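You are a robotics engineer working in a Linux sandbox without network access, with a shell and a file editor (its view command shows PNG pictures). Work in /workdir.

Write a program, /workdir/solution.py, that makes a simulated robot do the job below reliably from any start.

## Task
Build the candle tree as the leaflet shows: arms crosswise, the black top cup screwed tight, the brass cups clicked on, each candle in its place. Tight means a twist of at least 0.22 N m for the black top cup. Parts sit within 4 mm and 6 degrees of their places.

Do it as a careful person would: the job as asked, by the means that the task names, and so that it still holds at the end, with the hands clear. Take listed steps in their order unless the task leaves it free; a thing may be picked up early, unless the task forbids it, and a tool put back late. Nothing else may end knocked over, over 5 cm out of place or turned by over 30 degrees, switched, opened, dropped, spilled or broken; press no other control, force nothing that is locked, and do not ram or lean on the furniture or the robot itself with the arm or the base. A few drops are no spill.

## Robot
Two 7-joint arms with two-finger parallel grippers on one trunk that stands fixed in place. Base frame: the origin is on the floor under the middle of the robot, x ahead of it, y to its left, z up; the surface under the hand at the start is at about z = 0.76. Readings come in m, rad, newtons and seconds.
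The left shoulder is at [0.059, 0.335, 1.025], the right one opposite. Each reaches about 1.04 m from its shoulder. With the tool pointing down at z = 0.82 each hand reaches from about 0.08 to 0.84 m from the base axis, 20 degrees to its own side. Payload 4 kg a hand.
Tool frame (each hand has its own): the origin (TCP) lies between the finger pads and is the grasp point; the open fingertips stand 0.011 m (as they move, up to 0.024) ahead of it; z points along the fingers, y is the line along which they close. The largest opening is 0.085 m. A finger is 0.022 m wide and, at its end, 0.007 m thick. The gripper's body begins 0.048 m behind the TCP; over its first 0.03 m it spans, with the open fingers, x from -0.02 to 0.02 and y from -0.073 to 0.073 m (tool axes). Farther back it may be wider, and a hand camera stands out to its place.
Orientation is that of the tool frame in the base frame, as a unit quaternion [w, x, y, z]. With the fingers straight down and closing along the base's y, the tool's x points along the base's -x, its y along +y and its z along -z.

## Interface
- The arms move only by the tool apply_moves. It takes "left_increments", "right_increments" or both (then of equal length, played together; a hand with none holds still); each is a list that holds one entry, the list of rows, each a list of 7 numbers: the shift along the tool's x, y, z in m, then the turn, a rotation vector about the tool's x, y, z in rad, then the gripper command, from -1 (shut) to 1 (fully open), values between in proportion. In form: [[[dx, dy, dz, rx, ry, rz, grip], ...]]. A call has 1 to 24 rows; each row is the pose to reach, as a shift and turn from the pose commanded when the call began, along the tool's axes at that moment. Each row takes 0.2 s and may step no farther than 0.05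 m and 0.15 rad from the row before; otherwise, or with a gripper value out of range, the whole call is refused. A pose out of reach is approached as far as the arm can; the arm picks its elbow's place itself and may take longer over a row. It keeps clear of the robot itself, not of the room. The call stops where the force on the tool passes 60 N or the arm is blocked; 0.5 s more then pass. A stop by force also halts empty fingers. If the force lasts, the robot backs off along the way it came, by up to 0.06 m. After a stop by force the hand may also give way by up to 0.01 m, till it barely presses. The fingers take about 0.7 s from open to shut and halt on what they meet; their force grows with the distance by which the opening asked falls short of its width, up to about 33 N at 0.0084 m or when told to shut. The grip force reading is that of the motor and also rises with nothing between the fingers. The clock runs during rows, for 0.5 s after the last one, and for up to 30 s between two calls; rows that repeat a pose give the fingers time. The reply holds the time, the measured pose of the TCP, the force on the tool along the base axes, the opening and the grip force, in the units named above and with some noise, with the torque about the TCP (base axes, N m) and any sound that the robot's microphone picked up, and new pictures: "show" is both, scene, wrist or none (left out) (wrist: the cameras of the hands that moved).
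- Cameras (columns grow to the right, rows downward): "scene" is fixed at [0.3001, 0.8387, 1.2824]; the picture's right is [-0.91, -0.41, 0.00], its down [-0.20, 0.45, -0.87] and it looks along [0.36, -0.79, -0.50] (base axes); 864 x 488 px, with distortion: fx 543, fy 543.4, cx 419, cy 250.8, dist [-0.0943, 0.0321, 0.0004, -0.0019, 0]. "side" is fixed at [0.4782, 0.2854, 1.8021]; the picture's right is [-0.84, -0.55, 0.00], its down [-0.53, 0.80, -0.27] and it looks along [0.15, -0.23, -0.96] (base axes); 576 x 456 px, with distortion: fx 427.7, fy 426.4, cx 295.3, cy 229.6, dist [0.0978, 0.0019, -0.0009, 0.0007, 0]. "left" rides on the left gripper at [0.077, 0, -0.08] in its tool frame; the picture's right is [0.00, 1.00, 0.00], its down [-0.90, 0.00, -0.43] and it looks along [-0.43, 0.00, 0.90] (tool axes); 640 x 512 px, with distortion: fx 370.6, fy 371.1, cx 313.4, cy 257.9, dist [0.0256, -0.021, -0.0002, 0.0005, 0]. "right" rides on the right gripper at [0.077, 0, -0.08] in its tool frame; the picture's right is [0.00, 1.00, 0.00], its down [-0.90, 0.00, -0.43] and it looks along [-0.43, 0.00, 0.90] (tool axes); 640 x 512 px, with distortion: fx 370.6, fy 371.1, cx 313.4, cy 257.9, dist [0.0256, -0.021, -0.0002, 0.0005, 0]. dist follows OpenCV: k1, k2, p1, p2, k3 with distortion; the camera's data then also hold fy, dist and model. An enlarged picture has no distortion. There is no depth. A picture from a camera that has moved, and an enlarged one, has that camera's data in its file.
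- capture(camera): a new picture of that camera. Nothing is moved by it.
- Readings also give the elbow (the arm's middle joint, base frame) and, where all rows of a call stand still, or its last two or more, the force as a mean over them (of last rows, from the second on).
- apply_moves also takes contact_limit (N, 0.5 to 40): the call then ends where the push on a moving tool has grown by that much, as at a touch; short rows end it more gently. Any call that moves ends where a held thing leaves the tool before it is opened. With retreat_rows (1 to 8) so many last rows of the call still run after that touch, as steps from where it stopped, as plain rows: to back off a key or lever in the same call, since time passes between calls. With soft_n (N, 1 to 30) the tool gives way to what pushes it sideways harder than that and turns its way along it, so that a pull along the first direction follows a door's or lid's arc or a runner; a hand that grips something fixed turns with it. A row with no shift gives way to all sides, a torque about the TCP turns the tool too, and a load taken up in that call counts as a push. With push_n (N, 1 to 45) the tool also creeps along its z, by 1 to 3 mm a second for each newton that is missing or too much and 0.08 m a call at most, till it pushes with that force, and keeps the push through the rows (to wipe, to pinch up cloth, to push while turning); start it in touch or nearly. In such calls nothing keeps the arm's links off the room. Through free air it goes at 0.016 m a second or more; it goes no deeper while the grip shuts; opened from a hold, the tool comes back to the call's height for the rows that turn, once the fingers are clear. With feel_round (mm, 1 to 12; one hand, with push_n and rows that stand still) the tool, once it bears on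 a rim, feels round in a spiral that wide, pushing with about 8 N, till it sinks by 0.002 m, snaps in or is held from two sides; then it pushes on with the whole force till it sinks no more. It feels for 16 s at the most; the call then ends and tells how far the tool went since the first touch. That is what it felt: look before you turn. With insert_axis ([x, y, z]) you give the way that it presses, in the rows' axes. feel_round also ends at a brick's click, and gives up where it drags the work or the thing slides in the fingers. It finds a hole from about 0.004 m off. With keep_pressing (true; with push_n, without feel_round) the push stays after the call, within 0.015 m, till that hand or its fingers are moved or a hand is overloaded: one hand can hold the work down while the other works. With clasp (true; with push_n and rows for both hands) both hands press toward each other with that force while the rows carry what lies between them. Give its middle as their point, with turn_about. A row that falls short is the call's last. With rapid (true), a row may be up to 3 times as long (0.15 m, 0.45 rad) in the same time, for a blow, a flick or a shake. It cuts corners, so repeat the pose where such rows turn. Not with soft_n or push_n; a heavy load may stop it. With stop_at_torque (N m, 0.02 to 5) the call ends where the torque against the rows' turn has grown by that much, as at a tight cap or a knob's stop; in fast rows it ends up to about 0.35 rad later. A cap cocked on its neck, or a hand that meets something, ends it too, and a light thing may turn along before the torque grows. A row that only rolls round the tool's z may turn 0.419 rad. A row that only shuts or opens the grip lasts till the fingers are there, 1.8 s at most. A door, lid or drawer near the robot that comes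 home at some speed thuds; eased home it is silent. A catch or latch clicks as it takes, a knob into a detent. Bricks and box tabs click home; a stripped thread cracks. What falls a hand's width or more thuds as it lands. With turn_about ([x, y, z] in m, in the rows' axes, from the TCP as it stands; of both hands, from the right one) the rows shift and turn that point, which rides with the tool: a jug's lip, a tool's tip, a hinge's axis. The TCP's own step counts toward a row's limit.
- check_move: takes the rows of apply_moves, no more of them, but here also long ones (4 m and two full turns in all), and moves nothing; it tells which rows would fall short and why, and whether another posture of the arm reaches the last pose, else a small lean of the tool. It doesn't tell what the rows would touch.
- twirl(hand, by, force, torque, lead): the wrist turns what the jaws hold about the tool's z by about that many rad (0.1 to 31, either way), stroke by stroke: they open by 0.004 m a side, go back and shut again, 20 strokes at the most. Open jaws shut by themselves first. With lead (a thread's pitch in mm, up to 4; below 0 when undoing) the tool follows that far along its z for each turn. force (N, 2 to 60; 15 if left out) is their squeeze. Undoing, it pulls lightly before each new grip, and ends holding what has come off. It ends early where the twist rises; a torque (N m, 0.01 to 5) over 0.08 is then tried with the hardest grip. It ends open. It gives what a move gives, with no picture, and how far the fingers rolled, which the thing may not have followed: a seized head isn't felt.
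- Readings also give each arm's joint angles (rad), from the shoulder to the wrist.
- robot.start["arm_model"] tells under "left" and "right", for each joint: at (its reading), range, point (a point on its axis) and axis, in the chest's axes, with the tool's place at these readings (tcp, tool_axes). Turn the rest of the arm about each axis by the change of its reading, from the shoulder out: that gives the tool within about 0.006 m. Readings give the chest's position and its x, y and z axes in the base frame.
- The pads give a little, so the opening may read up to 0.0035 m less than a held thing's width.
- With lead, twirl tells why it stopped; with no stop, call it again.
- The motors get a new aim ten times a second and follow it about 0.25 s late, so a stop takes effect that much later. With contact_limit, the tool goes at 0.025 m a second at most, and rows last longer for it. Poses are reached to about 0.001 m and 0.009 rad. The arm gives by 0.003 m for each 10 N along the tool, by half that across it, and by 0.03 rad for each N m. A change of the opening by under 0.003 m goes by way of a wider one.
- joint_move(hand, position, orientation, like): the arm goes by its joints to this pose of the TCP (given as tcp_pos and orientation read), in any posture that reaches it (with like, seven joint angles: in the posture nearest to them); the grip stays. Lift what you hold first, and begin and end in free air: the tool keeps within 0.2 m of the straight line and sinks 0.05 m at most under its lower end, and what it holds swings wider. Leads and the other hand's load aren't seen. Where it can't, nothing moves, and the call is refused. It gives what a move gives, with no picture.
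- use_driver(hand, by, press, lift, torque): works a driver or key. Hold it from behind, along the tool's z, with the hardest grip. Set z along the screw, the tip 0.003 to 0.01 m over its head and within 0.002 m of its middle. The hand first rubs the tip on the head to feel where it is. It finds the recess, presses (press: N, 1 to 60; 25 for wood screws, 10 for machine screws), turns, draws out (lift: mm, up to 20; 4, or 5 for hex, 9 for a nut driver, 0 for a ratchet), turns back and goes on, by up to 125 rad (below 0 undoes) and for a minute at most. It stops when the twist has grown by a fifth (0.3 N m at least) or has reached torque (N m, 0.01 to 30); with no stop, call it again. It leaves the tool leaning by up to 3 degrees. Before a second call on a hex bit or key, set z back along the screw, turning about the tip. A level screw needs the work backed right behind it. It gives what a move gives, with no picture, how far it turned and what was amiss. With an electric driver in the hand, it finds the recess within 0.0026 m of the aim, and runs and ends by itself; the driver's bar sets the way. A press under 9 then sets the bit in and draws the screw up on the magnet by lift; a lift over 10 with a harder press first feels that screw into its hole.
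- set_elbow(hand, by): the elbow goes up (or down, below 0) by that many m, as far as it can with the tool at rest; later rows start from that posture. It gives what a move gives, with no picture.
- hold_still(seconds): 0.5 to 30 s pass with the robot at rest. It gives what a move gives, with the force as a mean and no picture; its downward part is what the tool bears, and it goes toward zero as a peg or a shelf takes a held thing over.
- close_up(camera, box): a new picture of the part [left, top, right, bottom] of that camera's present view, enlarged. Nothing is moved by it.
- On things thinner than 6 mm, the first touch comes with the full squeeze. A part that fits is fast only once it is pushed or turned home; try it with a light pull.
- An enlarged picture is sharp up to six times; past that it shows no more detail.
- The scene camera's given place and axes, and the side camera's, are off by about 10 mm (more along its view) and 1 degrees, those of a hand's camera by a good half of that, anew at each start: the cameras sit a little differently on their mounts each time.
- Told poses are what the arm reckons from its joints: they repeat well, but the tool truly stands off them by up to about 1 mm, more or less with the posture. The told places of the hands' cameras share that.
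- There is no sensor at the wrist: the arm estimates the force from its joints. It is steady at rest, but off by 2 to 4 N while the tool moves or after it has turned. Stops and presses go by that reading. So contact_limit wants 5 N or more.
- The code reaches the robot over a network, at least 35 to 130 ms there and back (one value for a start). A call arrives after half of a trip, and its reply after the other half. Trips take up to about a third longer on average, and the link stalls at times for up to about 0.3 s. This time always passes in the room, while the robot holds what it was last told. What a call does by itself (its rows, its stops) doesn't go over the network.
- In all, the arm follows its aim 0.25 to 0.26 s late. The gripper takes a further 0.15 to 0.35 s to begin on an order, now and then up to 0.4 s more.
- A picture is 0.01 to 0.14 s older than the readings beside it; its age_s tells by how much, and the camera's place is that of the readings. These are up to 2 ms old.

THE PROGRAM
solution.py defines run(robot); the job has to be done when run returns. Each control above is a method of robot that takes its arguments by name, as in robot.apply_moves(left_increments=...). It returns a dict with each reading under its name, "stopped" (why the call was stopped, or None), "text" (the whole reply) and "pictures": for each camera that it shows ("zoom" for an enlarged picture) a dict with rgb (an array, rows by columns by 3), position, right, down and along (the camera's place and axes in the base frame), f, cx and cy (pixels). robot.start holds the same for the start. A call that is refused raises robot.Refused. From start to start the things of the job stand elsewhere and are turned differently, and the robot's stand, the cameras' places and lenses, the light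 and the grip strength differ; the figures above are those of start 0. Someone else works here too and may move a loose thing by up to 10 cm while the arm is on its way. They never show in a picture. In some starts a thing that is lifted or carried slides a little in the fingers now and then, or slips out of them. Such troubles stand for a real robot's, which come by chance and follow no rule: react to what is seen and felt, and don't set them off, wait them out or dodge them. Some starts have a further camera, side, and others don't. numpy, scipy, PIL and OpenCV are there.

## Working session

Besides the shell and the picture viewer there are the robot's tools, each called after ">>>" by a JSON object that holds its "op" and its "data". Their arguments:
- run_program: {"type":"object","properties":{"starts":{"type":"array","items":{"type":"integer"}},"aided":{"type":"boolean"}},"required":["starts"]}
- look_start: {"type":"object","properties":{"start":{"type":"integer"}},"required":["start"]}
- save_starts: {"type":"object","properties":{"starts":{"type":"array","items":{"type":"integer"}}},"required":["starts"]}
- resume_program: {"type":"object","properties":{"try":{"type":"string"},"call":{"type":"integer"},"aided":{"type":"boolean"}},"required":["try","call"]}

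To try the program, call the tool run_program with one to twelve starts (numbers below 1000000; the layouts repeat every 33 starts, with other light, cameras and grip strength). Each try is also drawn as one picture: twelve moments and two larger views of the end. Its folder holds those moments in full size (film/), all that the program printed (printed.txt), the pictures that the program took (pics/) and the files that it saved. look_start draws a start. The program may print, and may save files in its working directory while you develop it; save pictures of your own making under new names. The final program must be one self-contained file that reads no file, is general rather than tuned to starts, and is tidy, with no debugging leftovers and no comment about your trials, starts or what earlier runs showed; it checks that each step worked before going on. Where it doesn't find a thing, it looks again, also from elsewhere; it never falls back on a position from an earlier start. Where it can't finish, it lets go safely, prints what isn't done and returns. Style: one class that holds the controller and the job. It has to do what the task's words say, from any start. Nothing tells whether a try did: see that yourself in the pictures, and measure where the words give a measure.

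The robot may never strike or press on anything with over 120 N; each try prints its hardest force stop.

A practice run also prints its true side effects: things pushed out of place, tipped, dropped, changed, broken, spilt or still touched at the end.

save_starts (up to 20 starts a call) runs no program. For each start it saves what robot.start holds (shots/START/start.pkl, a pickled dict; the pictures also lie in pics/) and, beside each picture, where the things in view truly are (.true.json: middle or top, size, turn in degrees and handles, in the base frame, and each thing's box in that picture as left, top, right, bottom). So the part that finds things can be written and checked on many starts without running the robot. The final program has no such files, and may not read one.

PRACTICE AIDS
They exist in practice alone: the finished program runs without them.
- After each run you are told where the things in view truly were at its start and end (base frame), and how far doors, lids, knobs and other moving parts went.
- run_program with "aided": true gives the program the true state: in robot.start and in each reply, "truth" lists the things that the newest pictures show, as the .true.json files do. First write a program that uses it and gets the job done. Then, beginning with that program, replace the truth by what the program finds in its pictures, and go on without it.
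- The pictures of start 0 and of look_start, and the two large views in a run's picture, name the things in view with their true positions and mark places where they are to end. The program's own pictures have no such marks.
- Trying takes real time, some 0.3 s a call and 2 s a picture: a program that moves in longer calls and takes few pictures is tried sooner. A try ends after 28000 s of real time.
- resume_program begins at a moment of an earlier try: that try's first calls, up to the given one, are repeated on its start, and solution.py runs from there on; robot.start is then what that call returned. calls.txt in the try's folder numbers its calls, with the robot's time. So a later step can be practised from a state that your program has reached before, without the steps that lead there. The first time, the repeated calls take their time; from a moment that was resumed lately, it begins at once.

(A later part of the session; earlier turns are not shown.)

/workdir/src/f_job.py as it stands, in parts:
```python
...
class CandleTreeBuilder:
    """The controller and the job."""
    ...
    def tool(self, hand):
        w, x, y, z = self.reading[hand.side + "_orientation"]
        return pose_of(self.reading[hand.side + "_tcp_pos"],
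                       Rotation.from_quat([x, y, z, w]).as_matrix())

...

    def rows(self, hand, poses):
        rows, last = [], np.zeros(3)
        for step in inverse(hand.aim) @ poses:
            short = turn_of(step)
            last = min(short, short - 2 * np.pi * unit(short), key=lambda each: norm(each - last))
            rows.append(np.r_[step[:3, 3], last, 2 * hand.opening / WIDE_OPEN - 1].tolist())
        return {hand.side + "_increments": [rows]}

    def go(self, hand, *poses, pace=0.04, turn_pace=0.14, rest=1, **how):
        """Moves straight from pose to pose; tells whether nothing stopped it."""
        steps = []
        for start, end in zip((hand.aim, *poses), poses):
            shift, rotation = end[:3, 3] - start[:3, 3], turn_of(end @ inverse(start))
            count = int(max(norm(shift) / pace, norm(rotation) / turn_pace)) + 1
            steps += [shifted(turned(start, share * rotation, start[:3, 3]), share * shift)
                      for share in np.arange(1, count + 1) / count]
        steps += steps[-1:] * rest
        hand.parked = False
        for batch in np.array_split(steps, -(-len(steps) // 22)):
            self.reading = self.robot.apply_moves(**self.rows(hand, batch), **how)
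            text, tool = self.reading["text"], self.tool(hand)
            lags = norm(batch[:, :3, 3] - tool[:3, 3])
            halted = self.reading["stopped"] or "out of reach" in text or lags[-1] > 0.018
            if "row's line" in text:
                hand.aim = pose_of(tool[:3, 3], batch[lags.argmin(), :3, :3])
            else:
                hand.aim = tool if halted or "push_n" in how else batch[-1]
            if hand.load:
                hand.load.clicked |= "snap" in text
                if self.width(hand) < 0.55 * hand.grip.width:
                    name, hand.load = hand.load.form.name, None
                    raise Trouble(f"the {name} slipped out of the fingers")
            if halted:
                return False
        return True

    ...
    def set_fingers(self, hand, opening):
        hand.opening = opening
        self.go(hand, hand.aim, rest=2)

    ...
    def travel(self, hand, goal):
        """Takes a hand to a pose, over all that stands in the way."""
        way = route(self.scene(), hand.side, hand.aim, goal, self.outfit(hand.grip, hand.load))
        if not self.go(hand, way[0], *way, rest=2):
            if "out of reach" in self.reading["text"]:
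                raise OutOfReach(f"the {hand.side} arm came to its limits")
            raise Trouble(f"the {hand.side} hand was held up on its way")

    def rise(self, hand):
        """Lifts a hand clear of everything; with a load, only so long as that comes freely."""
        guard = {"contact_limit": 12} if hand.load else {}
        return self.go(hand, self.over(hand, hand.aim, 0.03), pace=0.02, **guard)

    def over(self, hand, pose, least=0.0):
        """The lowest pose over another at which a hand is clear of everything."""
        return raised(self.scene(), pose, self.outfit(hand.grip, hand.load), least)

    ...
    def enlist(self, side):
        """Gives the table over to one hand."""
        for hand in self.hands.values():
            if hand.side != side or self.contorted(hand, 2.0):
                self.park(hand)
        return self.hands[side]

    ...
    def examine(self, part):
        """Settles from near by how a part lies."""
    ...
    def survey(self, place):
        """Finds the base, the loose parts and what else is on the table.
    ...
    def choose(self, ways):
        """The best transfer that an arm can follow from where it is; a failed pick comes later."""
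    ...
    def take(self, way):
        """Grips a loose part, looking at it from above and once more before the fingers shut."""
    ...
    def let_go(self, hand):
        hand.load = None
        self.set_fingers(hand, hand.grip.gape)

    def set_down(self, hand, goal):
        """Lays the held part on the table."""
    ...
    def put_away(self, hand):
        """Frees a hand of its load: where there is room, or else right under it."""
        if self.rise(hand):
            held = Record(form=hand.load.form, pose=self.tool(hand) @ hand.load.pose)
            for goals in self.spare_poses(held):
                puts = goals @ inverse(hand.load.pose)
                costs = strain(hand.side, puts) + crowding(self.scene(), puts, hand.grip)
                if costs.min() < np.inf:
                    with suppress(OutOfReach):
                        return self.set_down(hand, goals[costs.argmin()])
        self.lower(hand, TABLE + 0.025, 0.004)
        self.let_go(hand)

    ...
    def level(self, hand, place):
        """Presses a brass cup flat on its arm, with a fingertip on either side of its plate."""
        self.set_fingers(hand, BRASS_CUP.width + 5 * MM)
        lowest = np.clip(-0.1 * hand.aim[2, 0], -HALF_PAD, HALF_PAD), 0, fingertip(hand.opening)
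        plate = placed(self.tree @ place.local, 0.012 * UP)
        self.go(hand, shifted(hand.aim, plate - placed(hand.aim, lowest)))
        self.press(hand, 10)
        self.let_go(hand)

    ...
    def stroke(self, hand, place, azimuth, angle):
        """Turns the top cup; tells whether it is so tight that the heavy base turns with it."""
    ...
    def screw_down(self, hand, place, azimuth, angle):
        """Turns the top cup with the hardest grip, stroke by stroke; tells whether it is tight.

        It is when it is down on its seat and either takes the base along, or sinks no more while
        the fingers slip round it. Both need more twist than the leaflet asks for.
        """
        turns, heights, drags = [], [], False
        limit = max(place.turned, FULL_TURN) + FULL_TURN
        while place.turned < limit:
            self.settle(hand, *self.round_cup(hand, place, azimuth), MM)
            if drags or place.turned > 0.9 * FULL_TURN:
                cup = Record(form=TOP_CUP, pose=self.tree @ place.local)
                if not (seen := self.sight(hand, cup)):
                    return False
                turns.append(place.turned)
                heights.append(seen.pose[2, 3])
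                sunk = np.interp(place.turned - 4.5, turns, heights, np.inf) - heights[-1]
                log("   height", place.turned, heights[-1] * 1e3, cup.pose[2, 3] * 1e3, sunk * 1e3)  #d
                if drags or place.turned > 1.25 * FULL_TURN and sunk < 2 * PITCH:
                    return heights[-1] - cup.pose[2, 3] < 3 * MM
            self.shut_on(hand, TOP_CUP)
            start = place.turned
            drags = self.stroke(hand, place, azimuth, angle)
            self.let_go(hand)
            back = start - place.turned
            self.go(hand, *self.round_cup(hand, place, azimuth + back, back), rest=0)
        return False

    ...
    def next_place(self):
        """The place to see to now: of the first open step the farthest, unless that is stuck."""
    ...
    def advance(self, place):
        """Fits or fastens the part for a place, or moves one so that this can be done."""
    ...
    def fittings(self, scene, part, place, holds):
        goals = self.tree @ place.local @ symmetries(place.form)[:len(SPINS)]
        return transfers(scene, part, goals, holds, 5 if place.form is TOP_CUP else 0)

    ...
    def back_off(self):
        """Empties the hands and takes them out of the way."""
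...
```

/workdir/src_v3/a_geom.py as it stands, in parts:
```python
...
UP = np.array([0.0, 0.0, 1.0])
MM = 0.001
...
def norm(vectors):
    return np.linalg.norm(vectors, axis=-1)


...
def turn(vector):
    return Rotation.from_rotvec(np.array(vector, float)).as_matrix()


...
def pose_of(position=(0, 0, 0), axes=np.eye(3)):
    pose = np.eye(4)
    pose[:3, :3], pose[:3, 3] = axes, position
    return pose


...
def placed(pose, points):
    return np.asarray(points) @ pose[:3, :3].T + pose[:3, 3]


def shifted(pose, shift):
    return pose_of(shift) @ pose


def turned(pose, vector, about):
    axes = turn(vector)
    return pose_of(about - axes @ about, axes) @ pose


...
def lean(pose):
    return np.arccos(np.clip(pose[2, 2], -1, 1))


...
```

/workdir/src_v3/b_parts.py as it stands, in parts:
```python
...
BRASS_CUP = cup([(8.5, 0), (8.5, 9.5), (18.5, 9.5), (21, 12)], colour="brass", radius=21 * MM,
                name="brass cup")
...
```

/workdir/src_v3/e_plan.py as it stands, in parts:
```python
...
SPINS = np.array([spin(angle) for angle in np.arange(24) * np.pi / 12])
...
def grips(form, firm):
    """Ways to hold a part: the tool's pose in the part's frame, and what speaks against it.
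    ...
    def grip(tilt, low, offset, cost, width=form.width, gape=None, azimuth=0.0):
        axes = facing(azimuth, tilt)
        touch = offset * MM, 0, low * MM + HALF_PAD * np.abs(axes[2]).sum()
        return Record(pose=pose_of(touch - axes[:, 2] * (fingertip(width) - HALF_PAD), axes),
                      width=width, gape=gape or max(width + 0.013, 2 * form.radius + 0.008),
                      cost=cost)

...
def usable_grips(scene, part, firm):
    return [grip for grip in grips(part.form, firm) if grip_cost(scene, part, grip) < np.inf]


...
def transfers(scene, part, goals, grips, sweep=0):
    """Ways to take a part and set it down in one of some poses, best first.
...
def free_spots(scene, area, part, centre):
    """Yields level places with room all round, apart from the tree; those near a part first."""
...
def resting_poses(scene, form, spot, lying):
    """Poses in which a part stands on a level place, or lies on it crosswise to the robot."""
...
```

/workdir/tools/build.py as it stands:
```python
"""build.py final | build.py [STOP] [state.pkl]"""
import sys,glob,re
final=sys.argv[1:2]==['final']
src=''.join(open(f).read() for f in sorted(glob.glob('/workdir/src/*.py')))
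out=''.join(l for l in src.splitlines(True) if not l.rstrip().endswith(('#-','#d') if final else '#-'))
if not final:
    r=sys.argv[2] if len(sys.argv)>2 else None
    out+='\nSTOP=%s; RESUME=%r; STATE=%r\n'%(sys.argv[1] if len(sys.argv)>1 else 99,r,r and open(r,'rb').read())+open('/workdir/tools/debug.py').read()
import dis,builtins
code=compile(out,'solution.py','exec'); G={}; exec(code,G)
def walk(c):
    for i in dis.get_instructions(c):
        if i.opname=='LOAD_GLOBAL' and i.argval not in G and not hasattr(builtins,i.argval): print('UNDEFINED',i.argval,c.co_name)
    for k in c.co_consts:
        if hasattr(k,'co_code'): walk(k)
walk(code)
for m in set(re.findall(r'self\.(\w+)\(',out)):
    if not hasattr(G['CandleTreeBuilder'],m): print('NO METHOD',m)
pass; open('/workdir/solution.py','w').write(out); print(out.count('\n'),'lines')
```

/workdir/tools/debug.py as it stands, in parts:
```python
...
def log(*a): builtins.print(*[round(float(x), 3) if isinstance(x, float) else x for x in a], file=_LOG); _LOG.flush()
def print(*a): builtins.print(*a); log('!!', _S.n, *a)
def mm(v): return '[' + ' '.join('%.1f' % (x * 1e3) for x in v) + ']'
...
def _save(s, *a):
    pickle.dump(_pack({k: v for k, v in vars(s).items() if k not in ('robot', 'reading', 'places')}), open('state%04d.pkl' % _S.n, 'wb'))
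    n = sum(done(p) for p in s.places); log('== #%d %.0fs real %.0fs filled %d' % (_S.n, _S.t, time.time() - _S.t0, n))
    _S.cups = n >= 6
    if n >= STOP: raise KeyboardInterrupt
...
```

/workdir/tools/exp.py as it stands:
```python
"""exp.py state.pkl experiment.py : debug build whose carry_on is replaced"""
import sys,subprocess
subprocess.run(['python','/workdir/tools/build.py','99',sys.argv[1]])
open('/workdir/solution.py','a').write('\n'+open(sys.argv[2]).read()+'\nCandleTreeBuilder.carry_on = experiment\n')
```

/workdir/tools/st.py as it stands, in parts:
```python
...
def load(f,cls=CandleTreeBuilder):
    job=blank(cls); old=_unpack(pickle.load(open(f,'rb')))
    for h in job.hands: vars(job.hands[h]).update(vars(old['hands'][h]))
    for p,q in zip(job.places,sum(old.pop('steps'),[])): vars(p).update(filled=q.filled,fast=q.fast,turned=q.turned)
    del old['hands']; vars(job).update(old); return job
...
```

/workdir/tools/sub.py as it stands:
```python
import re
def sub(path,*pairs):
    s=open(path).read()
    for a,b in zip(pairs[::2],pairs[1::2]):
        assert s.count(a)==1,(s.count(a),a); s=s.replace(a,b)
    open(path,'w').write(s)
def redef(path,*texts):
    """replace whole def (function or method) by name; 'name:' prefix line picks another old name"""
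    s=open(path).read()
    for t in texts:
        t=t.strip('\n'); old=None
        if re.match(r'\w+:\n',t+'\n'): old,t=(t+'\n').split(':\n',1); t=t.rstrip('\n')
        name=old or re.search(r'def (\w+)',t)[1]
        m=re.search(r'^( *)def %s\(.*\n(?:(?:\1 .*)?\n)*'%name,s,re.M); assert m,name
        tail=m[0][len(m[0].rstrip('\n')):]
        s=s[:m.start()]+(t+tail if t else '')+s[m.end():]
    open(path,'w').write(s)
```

```bash
cd /workdir && python - <<'E'
import sys; sys.path.insert(0,'tools')
from sub import *
p='src/f_job.py'
redef(p,'''
    def press(self, hand, limit):
        """Presses down to a force or a click, by small steps that yield sideways; then eases off."""
        idle = self.force(hand)
        for _ in range(10):
            if hand.load and hand.load.clicked or self.force(hand)[2] > limit:
                break
            aside = np.clip(0.25 * (self.force(hand) - idle)[:2], -0.5, 0.5)
            self.go(hand, shifted(hand.aim, np.r_[aside, -1.5] * MM))
        self.go(hand, pose_of(self.tool(hand)[:3, 3], hand.aim[:3, :3]))
''','''push:
    def force(self, hand):
        return np.array(self.reading[hand.side + "_contact_force"])
''')
E
grep -n "take brass" runs/029_start97/log.txt; grep "^==" runs/029_start97/log.txt | sed -n 9,16p
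cat > exp/e2.py <<'E'
def tl(s, tag, h):
    T = [t for t in (s.reading.get('truth') or []) if 'brass' in t['name'] and norm(t['centre']-s.tool(h)[:3,3])<0.045]
    if tag in ('press','level','set_fingers') and T and T[0]['centre'][2]>.82: log('TL',tag[:3], mm(h.aim[:3,3]-s.tool(h)[:3,3]), s.force(h), [t['tilt'] for t in T], 'snap' * ('snap' in s.reading['text']))
_go = CandleTreeBuilder.go
def go(s, h, *a, **k):
    r = _go(s, h, *a, **k); tl(s, sys._getframe(1).f_code.co_name, h); return r
CandleTreeBuilder.go = go
def experiment(s):
    for h in s.hands.values(): h.aim = s.tool(h)
    while (place := s.next_place()).form is BRASS_CUP:
        s.advance(place)
E
```

```text
404: take brass cup [596.1 8.5 775.0] lean 0 left cost 0.1 tilt 0.55 [-6.6 0.0 40.3] twist -0.5>-0.3 to [759.4 199.1 821.8]
448: take brass cup [568.1 -54.7 784.0] lean 0 left cost 1.9 tilt 0.30 [-3.7 0.0 40.3] twist 0.1>0.1 to [793.4 88.7 868.3]
490: take brass cup [589.4 115.4 775.0] lean 0 left cost 0.1 tilt 0.55 [-6.6 0.0 40.3] twist 0.6>0.4 to [677.4 119.6 867.7]
533: take brass cup [661.8 -176.2 784.0] lean 0 right cost 0.3 tilt 0.55 [-6.6 0.0 40.3] twist 1.0>0.3 to [711.3 9.5 822.3]
== #167 289s real 539s filled 5
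== #208 378s real 666s filled 5
== #349 600s real 1215s filled 6
== #387 646s real 1343s filled 7
== #423 689s real 1466s filled 8
== #459 730s real 1574s filled 9
== #496 777s real 1684s filled 10
== #519 814s real 1749s filled 11
```

```bash
cd /workdir && python tools/exp.py runs/029_start97/state0349.pkl exp/e2.py; sed -n 170,200p runs/029_start97/log.txt | cut -c1-420; sed -n 76,88p runs/029_start71/log.txt | cut -c1-520;  sed -n 104,118p runs/029_start95/log.txt | cut -c1-260
```

```text
1918 lines
   #157 fit look_in_hand black top cup q0.84 moved [-0.0 0.0 -0.1] [-0.1  0.1 -0.2] err [0.1 -0.8 -0.1] tilt 0/0
   #158 fit locate_tree tree q0.53 moved [-0.3 0.0 -0.3] [-0.2 -0.4 -0.2] err [-0.0 -0.1 -0.6] tilt 0/0 dyaw -0.3
   #159 fit locate_tree tree q0.43 moved [0.1 -0.2 0.3] [-0.  -0.   0.3] err [0.0 -0.3 -0.3] tilt 0/0 dyaw 0.0
      #160 280s l travel 12 [721.5 103.8 949.6] F [-0.9  0.7 -0.6] Tz -0.22 w27.9 q [ 1.2  0.9  1.   1.7 -0.   0.1 -0.9]
   #161 fit look_in_hand black top cup q0.84 moved [-0.0 0.0 0.0] [0.  0.1 0. ] err [0.7 -0.1 -0.9] tilt 0/0
      #162 281s l settle 2 [721.5 103.4 941.4] F [-0.4  1.3 -0.6] Tz -0.25 w27.9
      #163 283s l lower 7 [720.9 104.1 935.1] F [0.3 0.5 0.3] Tz 0.13 w27.9 stopped in row 7 (left hand): the force on the tool changed by as much as was asked; the commanded pose now lies on the row's line, as far along as the tool got
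 slide_on black top cup True [-0.4 0.8 4.9]
      #164 286s l mount 12 [726.1 115.1 934.8] F [-2.8 -0.6  0.9] Tz -0.13 w27.9
      #165 288s l set_fingers 3 [726.1 115.1 934.9] F [-0.2 -0.5 -0.4] Tz 0.01 w42.9
      #166 289s l rise 3 [727.4 115.1 967.6] F [-2.1 -0.4 -2.7] Tz 0.11 w42.9
   #167 fit sight black top cup q0.72 moved [-0.7 0.2 4.4] [-0.2 -0.2  0. ] err [-0.2 -0.2 -0.9] tilt 0/0
   sight cover 0.86
== #167 289s real 539s filled 5
      #168 293s l travel 19 [725.9 104.5 973.7] F [-0.2 -0.5 -0.7] Tz 0.07 w42.9 q [ 1.   1.2  1.7  1.2  1.8 -1.4 -3.1] left hand out of reach, approached as far as the arm can: row 14 (row 14: joint 7 at its end (1 is at the shoulder); short by 0.001 m and 0.105 rad)
!! 168 Setback: the left arm came to its limits.
      #169 294s l set_fingers 3 [725.9 104.4 974.2] F [-0.5  0.  -1.5] Tz 0.01 w42.9
      #170 295s l rise 3 [725.6 104.0 992.8] F [ 0.  -0.8 -1.1] Tz -0.13 w42.9 left hand out of reach, approached as far as the arm can: row 2 (row 2: joint 7 at its end (1 is at the shoulder); short by 0.011 m and 0.0 rad)
      #171 296s l travel 19 [725.0 102.3 998.7] F [ 0.1 -1.8  0. ] Tz -0.04 w42.9 q [ 1.   1.2  1.9  1.1  1.7 -1.5 -3.1] left hand out of reach, approached as far as the arm can: row 1 (row 1: joint 7 at its end (1 is at the shoulder); short by 0.004 m and 0.0 rad)
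      #172 297s l park 3 [724.7 101.6 1004.0] F [-0.2 -0.1  0.1] Tz -0.28 w42.9 q [ 1.   1.2  1.9  1.1  1.7 -1.5 -3.1] left hand out of reach, approached as far as the arm can: row 1 (row 1: joint 7 at its end (1 is at the shoulder); short by 0.033 m and 0.0 rad)
      #173 310s l unwind 0 [514.8 569.3 1075.6] F [-0.5  0.5 -0.1] Tz -0.22 w42.9
      #174 313s l travel 12 [455.0 609.4 1076.0] F [0.7 0.7 0.1] Tz -0.17 w85.2 q [-0.8  0.2 -0.   1.7 -0.4  1.   1. ]
      #176 316s l travel 12 [454.5 410.3 1075.2] F [0.3 1.  0.3] Tz -0.09 w84.9 q [-0.5 -0.1 -0.2  1.9 -0.2  0.9  0.4]
      #178 319s l travel 12 [455.1 210.2 1075.2] F [ 1.4 -0.1 -0.5] Tz -0.02 w85.2 q [-0.3 -0.  -0.7  1.9  0.2  0.9 -0.5]
      #180 322s l travel 12 [704.8 210.4 1075.1] F [-1.4 -0.4  0.3] Tz -0.06 w84.9 q [-0.1  0.6 -0.6  1.1  0.6  1.1 -0.5]
      #182 325s l travel 12 [704.9 410.2 1075.3] F [-0.9  0.  -0.9] Tz -0.16 w84.9 q [-0.5  0.6 -0.7  1.2  0.5  1.1 -0.1]
      #184 328s l travel 12 [704.8 609.9 1075.1] F [ 0.6  0.6 -1.2] Tz -0.07 w84.9 q [-0.8  0.8 -0.8  0.8  0.4  1.2  0.2]
      #186 332s l travel 12 [515.0 569.3 1075.5] F [-1.4 -0.6  0.6] Tz -0.12 w84.9 q [-1.4  0.4 -1.   1.6  0.2  0.9  0.4]
      #187 335s l unwind 0 [514.6 569.3 1075.0] F [-0.3  0.5  0.6] Tz -0.22 w84.9
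      #188 338s r travel 12 [454.4 -390.0 1074.9] F [ 2.6 -1.7 -1.6] Tz -0.05 w85.2 q [-0.5 -0.1 -0.2  1.9 -0.2  0.8  0.3]
      #190 341s r travel 12 [455.0 -190.2 1076.2] F [ 2.6 -0.6 -1.9] Tz 0.14 w85.2 q [-0.2  0.  -0.7  1.9  0.3  0.9 -0.6]
 slide_on long arm True [0.3 0.5 3.8]
      #82 160s l set_fingers 3 [715.3 -16.3 838.5] F [-0.6  0.1 -0.4] Tz 0.38 w40.9
      #83 162s l rise 7 [714.8 -16.3 945.9] F [ 0.6  0.5 -0.1] Tz -0.03 w40.9
   #84 fit sight long arm q0.66 moved [-0.1 -0.1 -0.0] [-0.   0.   0.3] err [-0.6 0.6 -0.0] tilt 0/0 dyaw 0.0
   sight cover 0.71
== #84 162s real 297s filled 2
 take red bead [548.0 269.7 778.0] lean 0 left cost 0.6 tilt 1.00 [-9.7 0.0 31.4] twist 0.8>0.5 to [714.5 -27.3 822.0]
      #86 166s l travel 13 [623.5 129.7 901.5] F [ 2.6  2.4 -1.8] Tz -0.02 w51.7 q [ 0.8  0.6  0.7  1.7  2.3 -0.7 -2.3]
      #87 169s l travel 13 [547.1 252.7 854.3] F [ 1.9  1.4 -1.4] Tz 0.17 w51.7 q [ 1.5  1.6  1.7  2.2  1.6 -0.7 -3.1] left hand out of reach, approached as far as the arm can: row 10 (row 10: joint 7 at its end (1 is at the shoulder); short by 0.013 m and 0.105 rad)
!! 87 Setback: the left arm came to its limits.
      #88 170s l set_fingers 3 [547.0 252.6 854.4] F [ 1.7  2.2 -1.1] Tz 0.05 w51.7
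      #89 172s l rise 3 [546.7 253.0 884.5] F [ 0.7  1.4 -2.7] Tz 0.13 w51.7
      #90 176s l travel 19 [515.5 570.0 1075.6] F [ 1.3  1.4 -2.2] Tz 0.05 w51.7 q [ 0.3  0.5  1.5  1.6  2.2 -1.4 -1.8]
   sight cover 0.96
== #103 198s real 349s filled 3
      #104 202s l travel 19 [553.0 488.4 875.1] F [ 1.7 -0.9 -0.4] Tz 0.0 w85.1 q [-0.6  0.5 -0.4  2.   0.2  0.3  0. ]
      #106 205s l travel 12 [494.4 377.2 875.2] F [ 1.2 -1.3  0.4] Tz -0.02 w85.1 q [-0.2  0.3 -0.1  2.3  0.2  0.1 -0.2]
      #108 208s l travel 12 [572.6 279.6 874.4] F [1.8 0.6 0.9] Tz -0.03 w85.1 q [ 0.3  0.5  0.1  2.   0.2  0.2 -0.4]
   #109 fit examine short arm q0.52 moved [-0.0 -0.0 0.5] [-0.  0. -0.] err [0.2 0.1 -0.1] tilt 0/0 dyaw 0.4
== #109 208s real 366s filled 3
 take short arm [629.2 390.1 769.0] lean 0 left cost 1.1 tilt 0.55 [-6.6 0.0 27.8] twist -0.0>-1.6 to [610.6 -10.9 857.9]
      #111 213s l travel 12 [622.3 389.6 828.3] F [ 1.  -3.6  0.5] Tz 0.17 w41.2 q [-0.1  0.6 -0.   2.   0.3 -0.  -0.2]
   #112 fit sight short arm q0.55 moved [0.0 -0.1 0.2] [-0.  -0.  -0.1] err [0.2 -0.0 0.2] tilt 0/0 dyaw 0.3
   sight cover 0.75
      #113 216s l take 3 [622.3 389.8 793.8] F [ 0.5  2.4 -0.5] Tz -0.17 w41.2 stopped in row 3 (left hand): the force on the tool changed by as much as was asked; the commanded pose now lies on the row's line, as far along as the tool got
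      #114 217s l lower 3 [622.7 389.7 793.8] F [0.7 1.1 2.8] Tz 0.05 w41.2 stopped in row 3 (left hand): the force on the tool changed by as much as was asked; the commanded pose now lies on the row's line, as far along as the tool got
!! 114 Setback: the hand met something over the short arm.
      #115 218s l set_fingers 3 [622.7 389.7 793.8] F [0.9 0.6 1.8] Tz 0.09 w41.2
```

>>> {"op": "resume_program", "data": {"try": "029_start97", "call": 349, "aided": true}}

```text
start 97: the program ran to its end; ended at 782 s after 155 calls; force stops 0; side effects: none; picture: runs/030_start97/film.png
truly, at the start (base frame, m): candle tree base middle [0.731, 0.106, 0.831], turned -93.0 degrees; wide green bead middle [0.611, 0.355, 0.784], turned -1.0 degrees; round red bead middle [0.517, 0.269, 0.778], turned -108.0 degrees; slim white bead middle [0.711, 0.339, 0.782], turned -1.0 degrees; long wooden arm middle [0.759, 0.527, 0.77], turned -165.0 degrees; short wooden arm middle [0.679, 0.404, 0.785], turned -1.0 degrees; green taper candle middle [0.604, -0.114, 0.807], turned -141.0 degrees; green taper candle middle [0.635, -0.044, 0.807], turned 52.0 degrees; white taper candle middle [0.671, -0.091, 0.807], turned -61.0 degrees; white taper candle middle [0.742, -0.127, 0.807], turned 170.0 degrees; red taper candle middle [0.766, -0.058, 0.807], turned 14.0 degrees; black top cup middle [0.703, -0.301, 0.775], turned 36.0 degrees; brass candle cup middle [0.568, -0.055, 0.784], turned 105.0 degrees; brass candle cup middle [0.596, 0.009, 0.775], turned 4.0 degrees; brass candle cup middle [0.589, 0.115, 0.775], turned -10.0 degrees; brass candle cup middle [0.661, -0.176, 0.784], turned 19.0 degrees
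truly, at the end (base frame, m): candle tree base middle [0.735, 0.105, 0.831], turned -104.0 degrees; wide green bead middle [0.736, 0.105, 0.797], turned -28.0 degrees; round red bead middle [0.736, 0.105, 0.84], turned -93.0 degrees; slim white bead middle [0.735, 0.105, 0.881], turned -14.0 degrees; long wooden arm middle [0.735, 0.105, 0.821], turned 76.0 degrees; short wooden arm middle [0.734, 0.105, 0.867], turned -14.0 degrees; green taper candle middle [0.604, -0.114, 0.807], turned -141.0 degrees; green taper candle middle [0.635, -0.044, 0.807], turned 52.0 degrees; white taper candle middle [0.671, -0.091, 0.807], turned -61.0 degrees; white taper candle middle [0.742, -0.127, 0.807], turned 170.0 degrees; red taper candle middle [0.766, -0.058, 0.807], turned 14.0 degrees; black top cup middle [0.735, 0.105, 0.909], turned 25.0 degrees; brass candle cup middle [0.793, 0.09, 0.883], turned 129.0 degrees; brass candle cup middle [0.759, 0.2, 0.837], turned 41.0 degrees; brass candle cup middle [0.676, 0.12, 0.883], turned -23.0 degrees; brass candle cup middle [0.711, 0.01, 0.837], turned -4.0 degrees
```

```bash
cd /workdir && grep -E "^TL| take" runs/030_start97/log.txt | grep -v "#" | sed 's/  */ /g' | cut -c1-80
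```

```text
 take brass cup [596.1 8.5 775.0] lean 0 left cost 0.1 tilt 0.55 [-6.6 0.0 40.3]
TL pre [0.0 0.0 -1.5] [-0.5 0.8 3.5] [3] 
TL pre [-0.0 0.0 -3.0] [-2. 0.8 5.9] [3] 
TL pre [-1.0 0.0 -3.8] [-0.6 0. 6.1] [5] 
TL pre [-1.1 -0.1 -5.1] [ 0. -1.3 8. ] [5] 
TL pre [-1.1 -0.7 -6.0] [-0.2 -0.8 7.7] [5] 
TL pre [-1.1 -1.1 -7.1] [-1.3 -0.9 8.8] [5] 
TL pre [-1.0 -1.6 -5.6] [-0.6 -0.1 6.3] [5] snap
TL pre [-0.2 -0.1 -0.1] [ 0.7 -1.3 0.9] [5] 
TL set [-0.2 -0.1 0.0] [ 0.4 -0.1 -1. ] [5] 
TL set [-0.2 -0.1 -0.1] [ 0.4 -0.1 -1.3] [5] 
TL lev [-0.1 -0.4 -0.4] [-0.7 -0.4 0.6] [4] 
TL pre [-0.2 -0.4 -1.8] [-2.4 -0.6 2.8] [4] 
TL pre [-0.8 -0.3 -3.2] [-2.7 0.1 4.1] [4] 
TL pre [-1.2 -0.2 -4.6] [-2.8 0.1 5.6] [4] 
TL pre [-1.7 -0.1 -6.1] [-3.3 0.3 6.6] [4] 
TL pre [-1.8 0.0 -7.2] [-2.8 -0.4 8.1] [1] 
TL pre [-2.1 0.0 -8.5] [-2.7 0.7 10.4] [1] 
TL pre [-0.2 -0.1 -0.3] [-1.1 -1. 0.1] [0] 
TL set [-0.1 -0.1 -0.2] [-1.3 -1.3 -0.1] [0] 
 take brass cup [568.1 -54.7 784.0] lean 0 left cost 1.9 tilt 0.30 [-3.7 0.0 40.
TL pre [-0.1 0.1 -1.5] [-1.3 3.5 0.7] [1] 
TL pre [-0.5 0.2 -3.0] [-0.8 2.8 3.6] [1] 
TL pre [-1.0 0.2 -4.4] [-1.2 3.1 4.1] [1] 
TL pre [-1.3 0.3 -5.9] [0. 2.6 6.1] [2] 
TL pre [-1.7 0.2 -7.1] [-0.1 2.6 6.4] [2] 
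TL pre [-1.9 0.2 -8.3] [0.3 2.1 8.6] [2] 
TL pre [-2.2 0.0 -9.3] [0.4 1.5 9.4] [2] 
TL pre [-2.5 -0.1 -7.8] [1.4 1.7 8. ] [2] snap
TL pre [-0.4 0.1 0.1] [1.1 1.2 1.1] [1] 
TL set [-0.2 0.3 -0.8] [0.4 2.4 0.2] [1] 
TL set [-0.2 0.3 -0.8] [ 0.7 2.9 -0.3] [1] 
TL lev [-0.6 -0.5 -1.0] [-1.6 0.7 2.5] [2] 
TL pre [-0.6 -0.6 -2.5] [-1.6 1.4 3.7] [2] 
TL pre [-0.6 -0.3 -3.9] [-1.4 1.3 4.4] [2] 
TL pre [-0.7 -0.2 -5.3] [-2.5 1.7 6.5] [3] 
TL pre [-0.9 0.1 -6.7] [-2.4 1.7 7.5] [3] 
TL pre [-0.8 0.1 -8.1] [-1.7 0.5 7.9] [1] 
TL pre [-0.9 0.3 -9.5] [-2.9 2.4 10.1] [1] 
TL pre [0.2 0.0 -0.3] [-0.4 1.4 1.1] [1] 
TL set [-0.4 0.0 -0.5] [-0.4 1.1 0. ] [1] 
 take brass cup [589.4 115.4 775.0] lean 0 left cost 0.1 tilt 0.55 [-6.6 0.0 40.
TL pre [0.0 0.0 -1.5] [ 0.6 -0.7 3. ] [4] 
TL pre [-0.3 0.1 -2.9] [ 0.3 -0.2 5. ] [4] 
TL pre [-0.5 0.3 -4.4] [ 0.9 -0.7 7.2] [4] 
TL pre [-0.7 0.4 -5.6] [ 0.3 -0.5 8.2] [4] 
TL pre [-1.1 0.7 -6.5] [-0.3 -0.6 9.5] [3] 
TL pre [-1.5 0.8 -7.5] [ 0.7 -0.7 9.1] [3] 
TL pre [-1.7 0.6 -6.3] [ 1.9 -1.9 6.3] [3] snap
TL pre [-0.3 0.0 0.0] [ 1.8 -2.2 -0.3] [3] 
TL set [-0.1 0.3 -0.8] [ 0.9 -1.4 1.2] [3] 
TL set [-0.1 0.3 -0.7] [ 1.4 -1.7 1.2] [3] 
TL lev [-0.6 0.0 -0.6] [ 1.3 -2.1 0. ] [3] 
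TL pre [-0.7 0.1 -1.7] [ 2.2 -2.6 1.8] [3] 
TL pre [-0.4 0.0 -3.1] [ 1.4 -2. 3.5] [3] 
TL pre [-0.4 0.1 -4.5] [ 0.6 -1.5 6.1] [3] 
TL pre [-0.6 0.4 -6.0] [ 0.2 -1.3 7.2] [3] 
TL pre [-0.6 0.6 -7.2] [ 0.6 -1.2 9.8] [2] 
TL pre [-0.6 0.7 -8.6] [-0.2 -1.7 11.2] [1] 
TL pre [0.0 0.1 -0.3] [ 2.4 -2.3 2.2] [1] 
TL set [0.0 0.1 -0.3] [ 1.9 -2.3 0.8] [1] 
 take brass cup [661.8 -176.2 784.0] lean 0 right cost 0.3 tilt 0.55 [-6.6 0.0 4
TL pre [0.0 0.0 -1.5] [-0.4 -2. 3.1] [4] 
TL pre [-0.2 -0.1 -3.0] [-1.2 -2.2 5.5] [4] 
TL pre [-0.6 -0.3 -4.0] [-1.4 -2.2 6.1] [4] 
TL pre [-0.7 -0.2 -5.4] [ 0.6 -1. 8.1] [4] 
TL pre [-0.8 -0.2 -6.4] [-0.5 -2.2 9.1] [4] 
TL pre [-0.9 -0.1 -7.5] [-0.3 -1.7 10.1] [4] 
TL pre [-1.0 0.1 -5.9] [ 0.1 -1.1 8.4] [4] snap
TL pre [-0.2 -0.2 0.1] [ 0.6 -0.2 3. ] [4] 
TL set [0.1 0.1 -0.4] [ 0.4 -0.9 1.7] [4] 
TL set [0.1 0.1 -0.4] [ 0.2 -0.9 1.6] [4] 
TL lev [0.4 0.3 -0.2] [ 0.9 -0.7 1.2] [4] 
TL pre [0.2 0.3 -1.7] [ 0.2 -0.4 3.2] [4] 
TL pre [-0.0 0.4 -3.0] [-0.6 -0.6 5.7] [5] 
TL pre [-0.5 0.3 -4.4] [-0.9 -1.2 6.5] [5] 
TL pre [-1.0 0.1 -5.8] [-0.5 -1.7 7.7] [5] 
TL pre [-1.2 -0.1 -7.2] [-0.4 -1.5 9.2] [5] 
TL pre [-1.5 -0.1 -8.4] [-1. -1.4 10.4] [4] 
TL pre [0.1 0.1 -0.1] [ 0.7 -0.7 2.5] [3] 
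TL set [0.1 0.2 0.0] [ 0.4 -0.5 1.3] [3] 
```

```bash
cd /workdir && python - <<'E'
import sys; sys.path.insert(0,'tools')
from sub import *
p='src/f_job.py'
sub(p,'self.press(hand, 10)','self.press(hand, 12)','''        for _ in range(10):
            if hand.load and''','''        for _ in range(12):
            if hand.load and''')
E
python - <<'E'
import glob,re
for f in sorted(glob.glob('/workdir/runs/0[12]*/log.txt')):
    L=open(f).read().split('\n')
    for i,l in enumerate(L):
        if l.startswith('!!') and 'slipped' in l:
            tk=[x for x in L[:i] if x.startswith(' take')]
            nx=[x for x in L[i:] if x.startswith(' take')]
            print(f.split('/')[-2],l[3:50],'| take#',len(tk),tk[-1][6:75] if tk else '','\n    ',re.sub(' +',' ',re.sub(r'F \[.*?\]|q \[.*?\]','',L[i-1]))[:200],'\n     next',nx[0][6:60] if nx else '')
E
```

```text
023_start3 195 Looking again, as the black top cup slipped | take# 6 black top cup [737.8 -92.9 784.0] lean 0 left cost 0.2 tilt 0.55 [-6. 
      #195 300s l travel 20 [715.1 -18.4 877.4] Tz 0.12 w0.0 stopped in row 8 (left hand): the held thing left the tool; the commanded pose is now the measured one 
     next black top cup [736.1 -93.6 784.0] lean 0 left cost 0.2
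025_start35 166 Setback: the black top cup slipped out of t | take# 6 black top cup [467.1 -252.9 784.0] lean 0 left cost 0.2 tilt 0.55 [-6 
      #166 301s l travel 19 [499.6 -174.0 869.3] Tz 0.1 w0.0 stopped in row 8 (left hand): the held thing left the tool; the commanded pose is now the measured one 
     next black top cup [451.8 -252.0 776.4] lean 58 left cost 1
025_start35 544 Setback: the white candle slipped out of th | take# 17 white candle [569.0 -145.6 770.2] lean 90 right cost 5.4 tilt 1.25 [- 
      #544 923s r travel 14 [560.5 -194.8 876.7] Tz 0.02 w0.0 heard: thud stopped in row 14 (right hand): the held thing left the tool; the commanded pose is now the measured one 
     next white candle [581.2 -215.9 779.2] lean 90 right cost 2
025_start45 204 Setback: the short arm slipped out of the f | take# 7 short arm [616.7 637.8 769.0] lean 0 left cost 0.4 tilt 0.55 [-6.6 0. 
      #204 398s l travel 13 [649.5 453.5 854.2] Tz 0.21 w0.0 stopped in row 10 (left hand): the held thing left the tool; the commanded pose is now the measured one 
     next short arm [638.0 543.5 769.0] lean 0 left cost 0.5 til
029_start94 95 Setback: the red bead slipped out of the fin | take# 3 red bead [485.8 71.1 778.0] lean 0 left cost 0.6 tilt 1.00 [-9.7 0.0  
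      #95 198s l travel 13 [563.4 45.7 927.0] Tz -0.09 w0.0 stopped in row 10 (left hand): the held thing left the tool; the commanded pose is now the measured one 
     next brass cup [468.9 -9.6 775.0] lean 0 right cost 0.6 til
```

```bash
cd /workdir && python - <<'E'
import sys; sys.path.insert(0,'tools')
from sub import *
p='src/f_job.py'
sub(p,'''        return self.go(hand, self.over(hand, hand.aim, 0.03), pace=0.02, **guard)
''','''        return self.go(hand, self.over(hand, hand.aim, 0.03), pace=0.02, **guard) or self.at_limit()
''','''            halted = self.reading["stopped"] or "out of reach" in text or lags[-1] > 0.018''',
'''            halted = self.reading["stopped"] or self.at_limit() or lags[-1] > 0.018''',
'''            if "out of reach" in self.reading["text"]:
''','''            if self.at_limit():
''','''    def rows(self, hand, poses):''','''    def at_limit(self):
        return "out of reach" in self.reading["text"]

    def rows(self, hand, poses):''',
'''        if self.rise(hand):
            held =''','''        if self.rise(hand):
            self.enlist(hand.side)
            held =''',
'''            drags = self.stroke(hand, place, azimuth, angle)
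            self.let_go(hand)
''','''            try:
                drags = self.stroke(hand, place, azimuth, angle)
            finally:
                self.let_go(hand)
''')
E
cat > exp/scen.py <<'E'
_carry = CandleTreeBuilder.carry_on
def move_to(s, part, goal_sets):
    scene = s.scene(part); holds = usable_grips(scene, part, False)
    for goals in goal_sets:
        if way := s.choose(transfers(scene, part, goals, holds)):
            s.set_down(s.take(way), way.goal); return s.loose[-1]
    raise ValueError('no way')
def spots(s, part): return free_spots(s.scene(part), s.area, part, s.tree[:3, 3])
def lay(s, part): return move_to(s, part, (g for p in spots(s, part) if len(g := resting_poses(s.scene(part), part.form, p, True))))
def invert(s, part):
    part = lay(s, part); s.examine(part)
    return move_to(s, part, (pose_of(p) @ turned(np.eye(4), (np.pi, 0, 0), part.form.middle) @ SPINS for p in spots(s, part)))
def drop(s, part, at, tip=(0, 0, 0)):
    scene = s.scene(part)
    way = s.choose(transfers(scene, part, pose_of(at, turn(tip)) @ SPINS, usable_grips(scene, part, False)))
    h = s.take(way); s.travel(h, way.goal @ way.grip.pose); h.load = None; s.set_fingers(h, 0.07); s.rise(h)
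def go_on(s):
    log('SCENARIO SET'); _save(s)
    s.back_off(); s.survey(s.next_place()); _carry(s)
def of(s, form): return [p for p in s.loose if p.form is form]
E
cat exp/scen.py > exp/e3.py; cat >> exp/e3.py <<'E'
def experiment(s):
    global STOP
    STOP = 10
    for h in s.hands.values(): h.aim = s.tool(h)
    a, b, c, d = of(s, BRASS_CUP)
    invert(s, a)
    lay(s, b)
    drop(s, c, placed(s.tree, (0, 0, 0.09)) + turn(UP * np.radians(211)) @ (0.058, 0, 0))
    scene = s.scene(d)
    s.take(s.choose(s.fittings(scene, d, s.next_place(), grips(BRASS_CUP, True))))
    go_on(s)
E
python tools/exp.py runs/029_start97/state0349.pkl exp/e3.py
```

```text
1924 lines
```

>>> {"op": "resume_program", "data": {"try": "029_start97", "call": 349, "aided": true}}

```text
start 97: the program crashed; ended at 621 s after 10 calls; force stops 0; side effects: none; picture: runs/031_start97/film.png
truly, at the start (base frame, m): candle tree base middle [0.731, 0.106, 0.831], turned -93.0 degrees; wide green bead middle [0.611, 0.355, 0.784], turned -1.0 degrees; round red bead middle [0.517, 0.269, 0.778], turned -108.0 degrees; slim white bead middle [0.711, 0.339, 0.782], turned -1.0 degrees; long wooden arm middle [0.759, 0.527, 0.77], turned -165.0 degrees; short wooden arm middle [0.679, 0.404, 0.785], turned -1.0 degrees; green taper candle middle [0.604, -0.114, 0.807], turned -141.0 degrees; green taper candle middle [0.635, -0.044, 0.807], turned 52.0 degrees; white taper candle middle [0.671, -0.091, 0.807], turned -61.0 degrees; white taper candle middle [0.742, -0.127, 0.807], turned 170.0 degrees; red taper candle middle [0.766, -0.058, 0.807], turned 14.0 degrees; black top cup middle [0.703, -0.301, 0.775], turned 36.0 degrees; brass candle cup middle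 [0.568, -0.055, 0.784], turned 105.0 degrees; brass candle cup middle [0.596, 0.009, 0.775], turned 4.0 degrees; brass candle cup middle [0.589, 0.115, 0.775], turned -10.0 degrees; brass candle cup middle [0.661, -0.176, 0.784], turned 19.0 degrees
truly, at the end (base frame, m): candle tree base middle [0.735, 0.105, 0.831], turned -104.0 degrees; wide green bead middle [0.735, 0.105, 0.797], turned -28.0 degrees; round red bead middle [0.736, 0.105, 0.84], turned -93.0 degrees; slim white bead middle [0.735, 0.105, 0.881], turned -14.0 degrees; long wooden arm middle [0.735, 0.105, 0.821], turned 76.0 degrees; short wooden arm middle [0.734, 0.105, 0.867], turned -14.0 degrees; green taper candle middle [0.604, -0.114, 0.807], turned -141.0 degrees; green taper candle middle [0.635, -0.044, 0.807], turned 52.0 degrees; white taper candle middle [0.671, -0.091, 0.807], turned -61.0 degrees; white taper candle middle [0.742, -0.127, 0.807], turned 170.0 degrees; red taper candle middle [0.766, -0.058, 0.807], turned 14.0 degrees; black top cup middle [0.735, 0.105, 0.909], turned 25.0 degrees; brass candle cup middle [0.568, -0.055, 0.784], turned 105.0 degrees; brass candle cup middle [0.596, 0.009, 0.775], turned 4.0 degrees; brass candle cup middle [0.589, 0.115, 0.775], turned -10.0 degrees; brass candle cup middle [0.63, -0.211, 0.786], turned -89.0 degrees
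Traceback (most recent call last):
  File "solution.py", line 1917, in run
    del old['hands']; vars(job).update(old); job.carry_on()
                                             ~~~~~~~~~~~~^^
  File "solution.py", line 1951, in experiment
    invert(s, a)
    ~~~~~~^^^^^^
  File "solution.py", line 1936, in invert
    part = lay(s, part); s.examine(part)
  File "solution.py", line 1934, in lay
    def lay(s, part): return move_to(s, part, (g for p in spots(s, part) if len(g := resting_poses(s.scene(part), part.form, p, True))))
                             ~~~~~~~^^^^^^^^^^^^^^^^^^^^^^^^^^^^^^^^^^^^^^^^^^^^^^^^^^^^^^^^^^^^^^^^^^^^^^^^^^^^^^^^^^^^^^^^^^^^^^^^^^^^
  File "solution.py", line 1931, in move_to
    s.set_down(s.take(way), way.goal); return s.loose[-1]
    ~~~~~~~~~~^^^^^^^^^^^^^^^^^^^^^^^
  File "solution.py", line 1441, in set_down
    self.travel(hand, self.over(hand, goal @ inverse(hand.load.pose), 0.02))
    ~~~~~~~~~~~^^^^^^^^^^^^^^^^^^^^^^^^^^^^^^^^^^^^^^^^^^^^^^^^^^^^^^^^^^^^^
  File "solution.py", line 1107, in travel
    if not self.go(hand, way[0], *way, rest=2):
           ~~~~~~~^^^^^^^^^^^^^^^^^^^^^^^^^^^^
  File "solution.py", line 1077, in go
    raise Trouble(f"the {name} slipped out of the fingers")
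<run_path>.Trouble: the brass cup slipped out of the fingers
```

```bash
cd /workdir && head -16 runs/031_start97/log.txt | cut -c1-230
```

```text
      #350 605s l travel 19 [512.3 568.4 1074.0] F [-0.2  0.6  2.5] Tz -0.18 w42.9 q [-0.7  0.2 -0.   1.6 -0.3  1.   0.8]
 take brass cup [661.8 -176.2 784.0] lean 0 right cost 2.3 tilt 1.25 [-16.4 0.0 32.4] twist 0.7>-1.6 to [610.0 -268.0 783.9]
      #352 610s r travel 19 [652.3 -189.9 840.8] F [ 1.6 -0.3 -0.8] Tz 0.04 w50.4 q [-0.9  1.6 -1.2  1.9 -0.7  0.   2.3]
   #353 fit sight brass cup q0.85 moved [-0.6 0.1 0.1] [0.1 0.  0.1] err [0.1 -0.1 0.1] tilt 0/0
   sight cover 0.99
      #354 613s r take 3 [651.4 -190.2 801.1] F [ 1.8  0.7 -1.6] Tz 0.39 w50.4
   #355 fit sight brass cup q0.85 moved [-0.1 -0.1 -0.0] [ 0.1 -0.   0.2] err [-0.0 -0.2 -0.0] tilt 0/0
   sight cover 0.99
      #356 614s r settle 2 [651.6 -190.4 800.4] F [ 1.4  1.1 -1. ] Tz 0.25 w50.4
      #357 616s r set_fingers 3 [651.6 -190.4 800.4] F [ 1.4  0.6 -0.9] Tz 0.29 w26.7
      #358 619s r travel 13 [629.6 -250.6 833.5] F [-0.7  0.3 -1.5] Tz 0.2 w26.7 q [-0.6  0.9 -0.4  1.7 -0.9  0.7  0.7]
      #359 621s r travel 13 [617.9 -281.1 825.4] F [-0.8  0.   0.4] Tz -0.12 w0.0 q [-0.4  0.9 -0.1  1.5 -0.8  1.  -0.2] stopped in row 8 (right hand): the held thing left the tool; the commanded pose is now the measured one
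Traceback (most recent call last):
  File "solution.py", line 1917, in run
    del old['hands']; vars(job).update(old); job.carry_on()
                                             ~~~~~~~~~~~~^^
```

```bash
cd /workdir && cat >> exp/scen.py <<'E'
def attempt(s, f):
    for _ in range(3):
        try: return f()
        except Trouble as e:
            print('harness', e); s.back_off(); s.survey(s.next_place())
def upright(s, form): return [p for p in of(s, form) if lean(p.pose) < 0.1][0]
E
cat exp/scen.py > exp/e3.py; cat >> exp/e3.py <<'E'
def experiment(s):
    global STOP
    STOP = 10
    attempt(s, lambda: invert(s, upright(s, BRASS_CUP)))
    attempt(s, lambda: drop(s, upright(s, BRASS_CUP), placed(s.tree, (0, 0, 0.09)) + turn(UP * np.radians(211)) @ (0.062, 0, 0)))
    d = upright(s, BRASS_CUP)
    s.take(s.choose(s.fittings(s.scene(d), d, s.next_place(), grips(BRASS_CUP, True))))
    go_on(s)
E
python tools/exp.py runs/029_start97/state0349.pkl exp/e3.py
```

```text
1924 lines
```

>>> {"op": "resume_program", "data": {"try": "029_start97", "call": 349, "aided": true}}

```text
start 97: the program crashed; ended at 767 s after 80 calls; force stops 0; side effects: none; picture: runs/032_start97/film.png
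truly, at the start (base frame, m): candle tree base middle [0.731, 0.106, 0.831], turned -93.0 degrees; wide green bead middle [0.611, 0.355, 0.784], turned -1.0 degrees; round red bead middle [0.517, 0.269, 0.778], turned -108.0 degrees; slim white bead middle [0.711, 0.339, 0.782], turned -1.0 degrees; long wooden arm middle [0.759, 0.527, 0.77], turned -165.0 degrees; short wooden arm middle [0.679, 0.404, 0.785], turned -1.0 degrees; green taper candle middle [0.604, -0.114, 0.807], turned -141.0 degrees; green taper candle middle [0.635, -0.044, 0.807], turned 52.0 degrees; white taper candle middle [0.671, -0.091, 0.807], turned -61.0 degrees; white taper candle middle [0.742, -0.127, 0.807], turned 170.0 degrees; red taper candle middle [0.766, -0.058, 0.807], turned 14.0 degrees; black top cup middle [0.703, -0.301, 0.775], turned 36.0 degrees; brass candle cup middle [0.568, -0.055, 0.784], turned 105.0 degrees; brass candle cup middle [0.596, 0.009, 0.775], turned 4.0 degrees; brass candle cup middle [0.589, 0.115, 0.775], turned -10.0 degrees; brass candle cup middle [0.661, -0.176, 0.784], turned 19.0 degrees
truly, at the end (base frame, m): candle tree base middle [0.735, 0.105, 0.831], turned -104.0 degrees; wide green bead middle [0.735, 0.105, 0.797], turned -28.0 degrees; round red bead middle [0.736, 0.105, 0.84], turned -93.0 degrees; long wooden arm middle [0.735, 0.105, 0.821], turned 76.0 degrees; short wooden arm middle [0.734, 0.105, 0.867], turned -14.0 degrees; green taper candle middle [0.604, -0.114, 0.807], turned -141.0 degrees; green taper candle middle [0.635, -0.044, 0.807], turned 52.0 degrees; white taper candle middle [0.671, -0.091, 0.807], turned -61.0 degrees; white taper candle middle [0.742, -0.127, 0.807], turned 170.0 degrees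; red taper candle middle [0.766, -0.058, 0.807], turned 14.0 degrees; black top cup middle [0.735, 0.105, 0.909], turned 25.0 degrees; brass candle cup middle [0.611, 0.229, 0.778], turned 166.0 degrees; brass candle cup middle [0.596, 0.009, 0.775], turned 4.0 degrees; brass candle cup middle [0.589, 0.115, 0.775], turned -10.0 degrees; brass candle cup middle [0.604, -0.283, 0.778], turned 135.0 degrees; candle tree arm board middle [0.709, 0.378, 0.768], turned -99.0 degrees
harness the brass cup isn't where it was seen
Traceback (most recent call last):
  File "solution.py", line 1917, in run
    del old['hands']; vars(job).update(old); job.carry_on()
                                             ~~~~~~~~~~~~^^
  File "solution.py", line 1955, in experiment
    attempt(s, lambda: invert(s, upright(s, BRASS_CUP)))
    ~~~~~~~^^^^^^^^^^^^^^^^^^^^^^^^^^^^^^^^^^^^^^^^^^^^^
  File "solution.py", line 1948, in attempt
    try: return f()
                ~^^
  File "solution.py", line 1955, in <lambda>
    attempt(s, lambda: invert(s, upright(s, BRASS_CUP)))
                       ~~~~~~^^^^^^^^^^^^^^^^^^^^^^^^^^
  File "solution.py", line 1937, in invert
    return move_to(s, part, (pose_of(p) @ turned(np.eye(4), (np.pi, 0, 0), part.form.middle) @ SPINS for p in spots(s, part)))
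  File "solution.py", line 1932, in move_to
    raise ValueError('no way')
ValueError: no way
```

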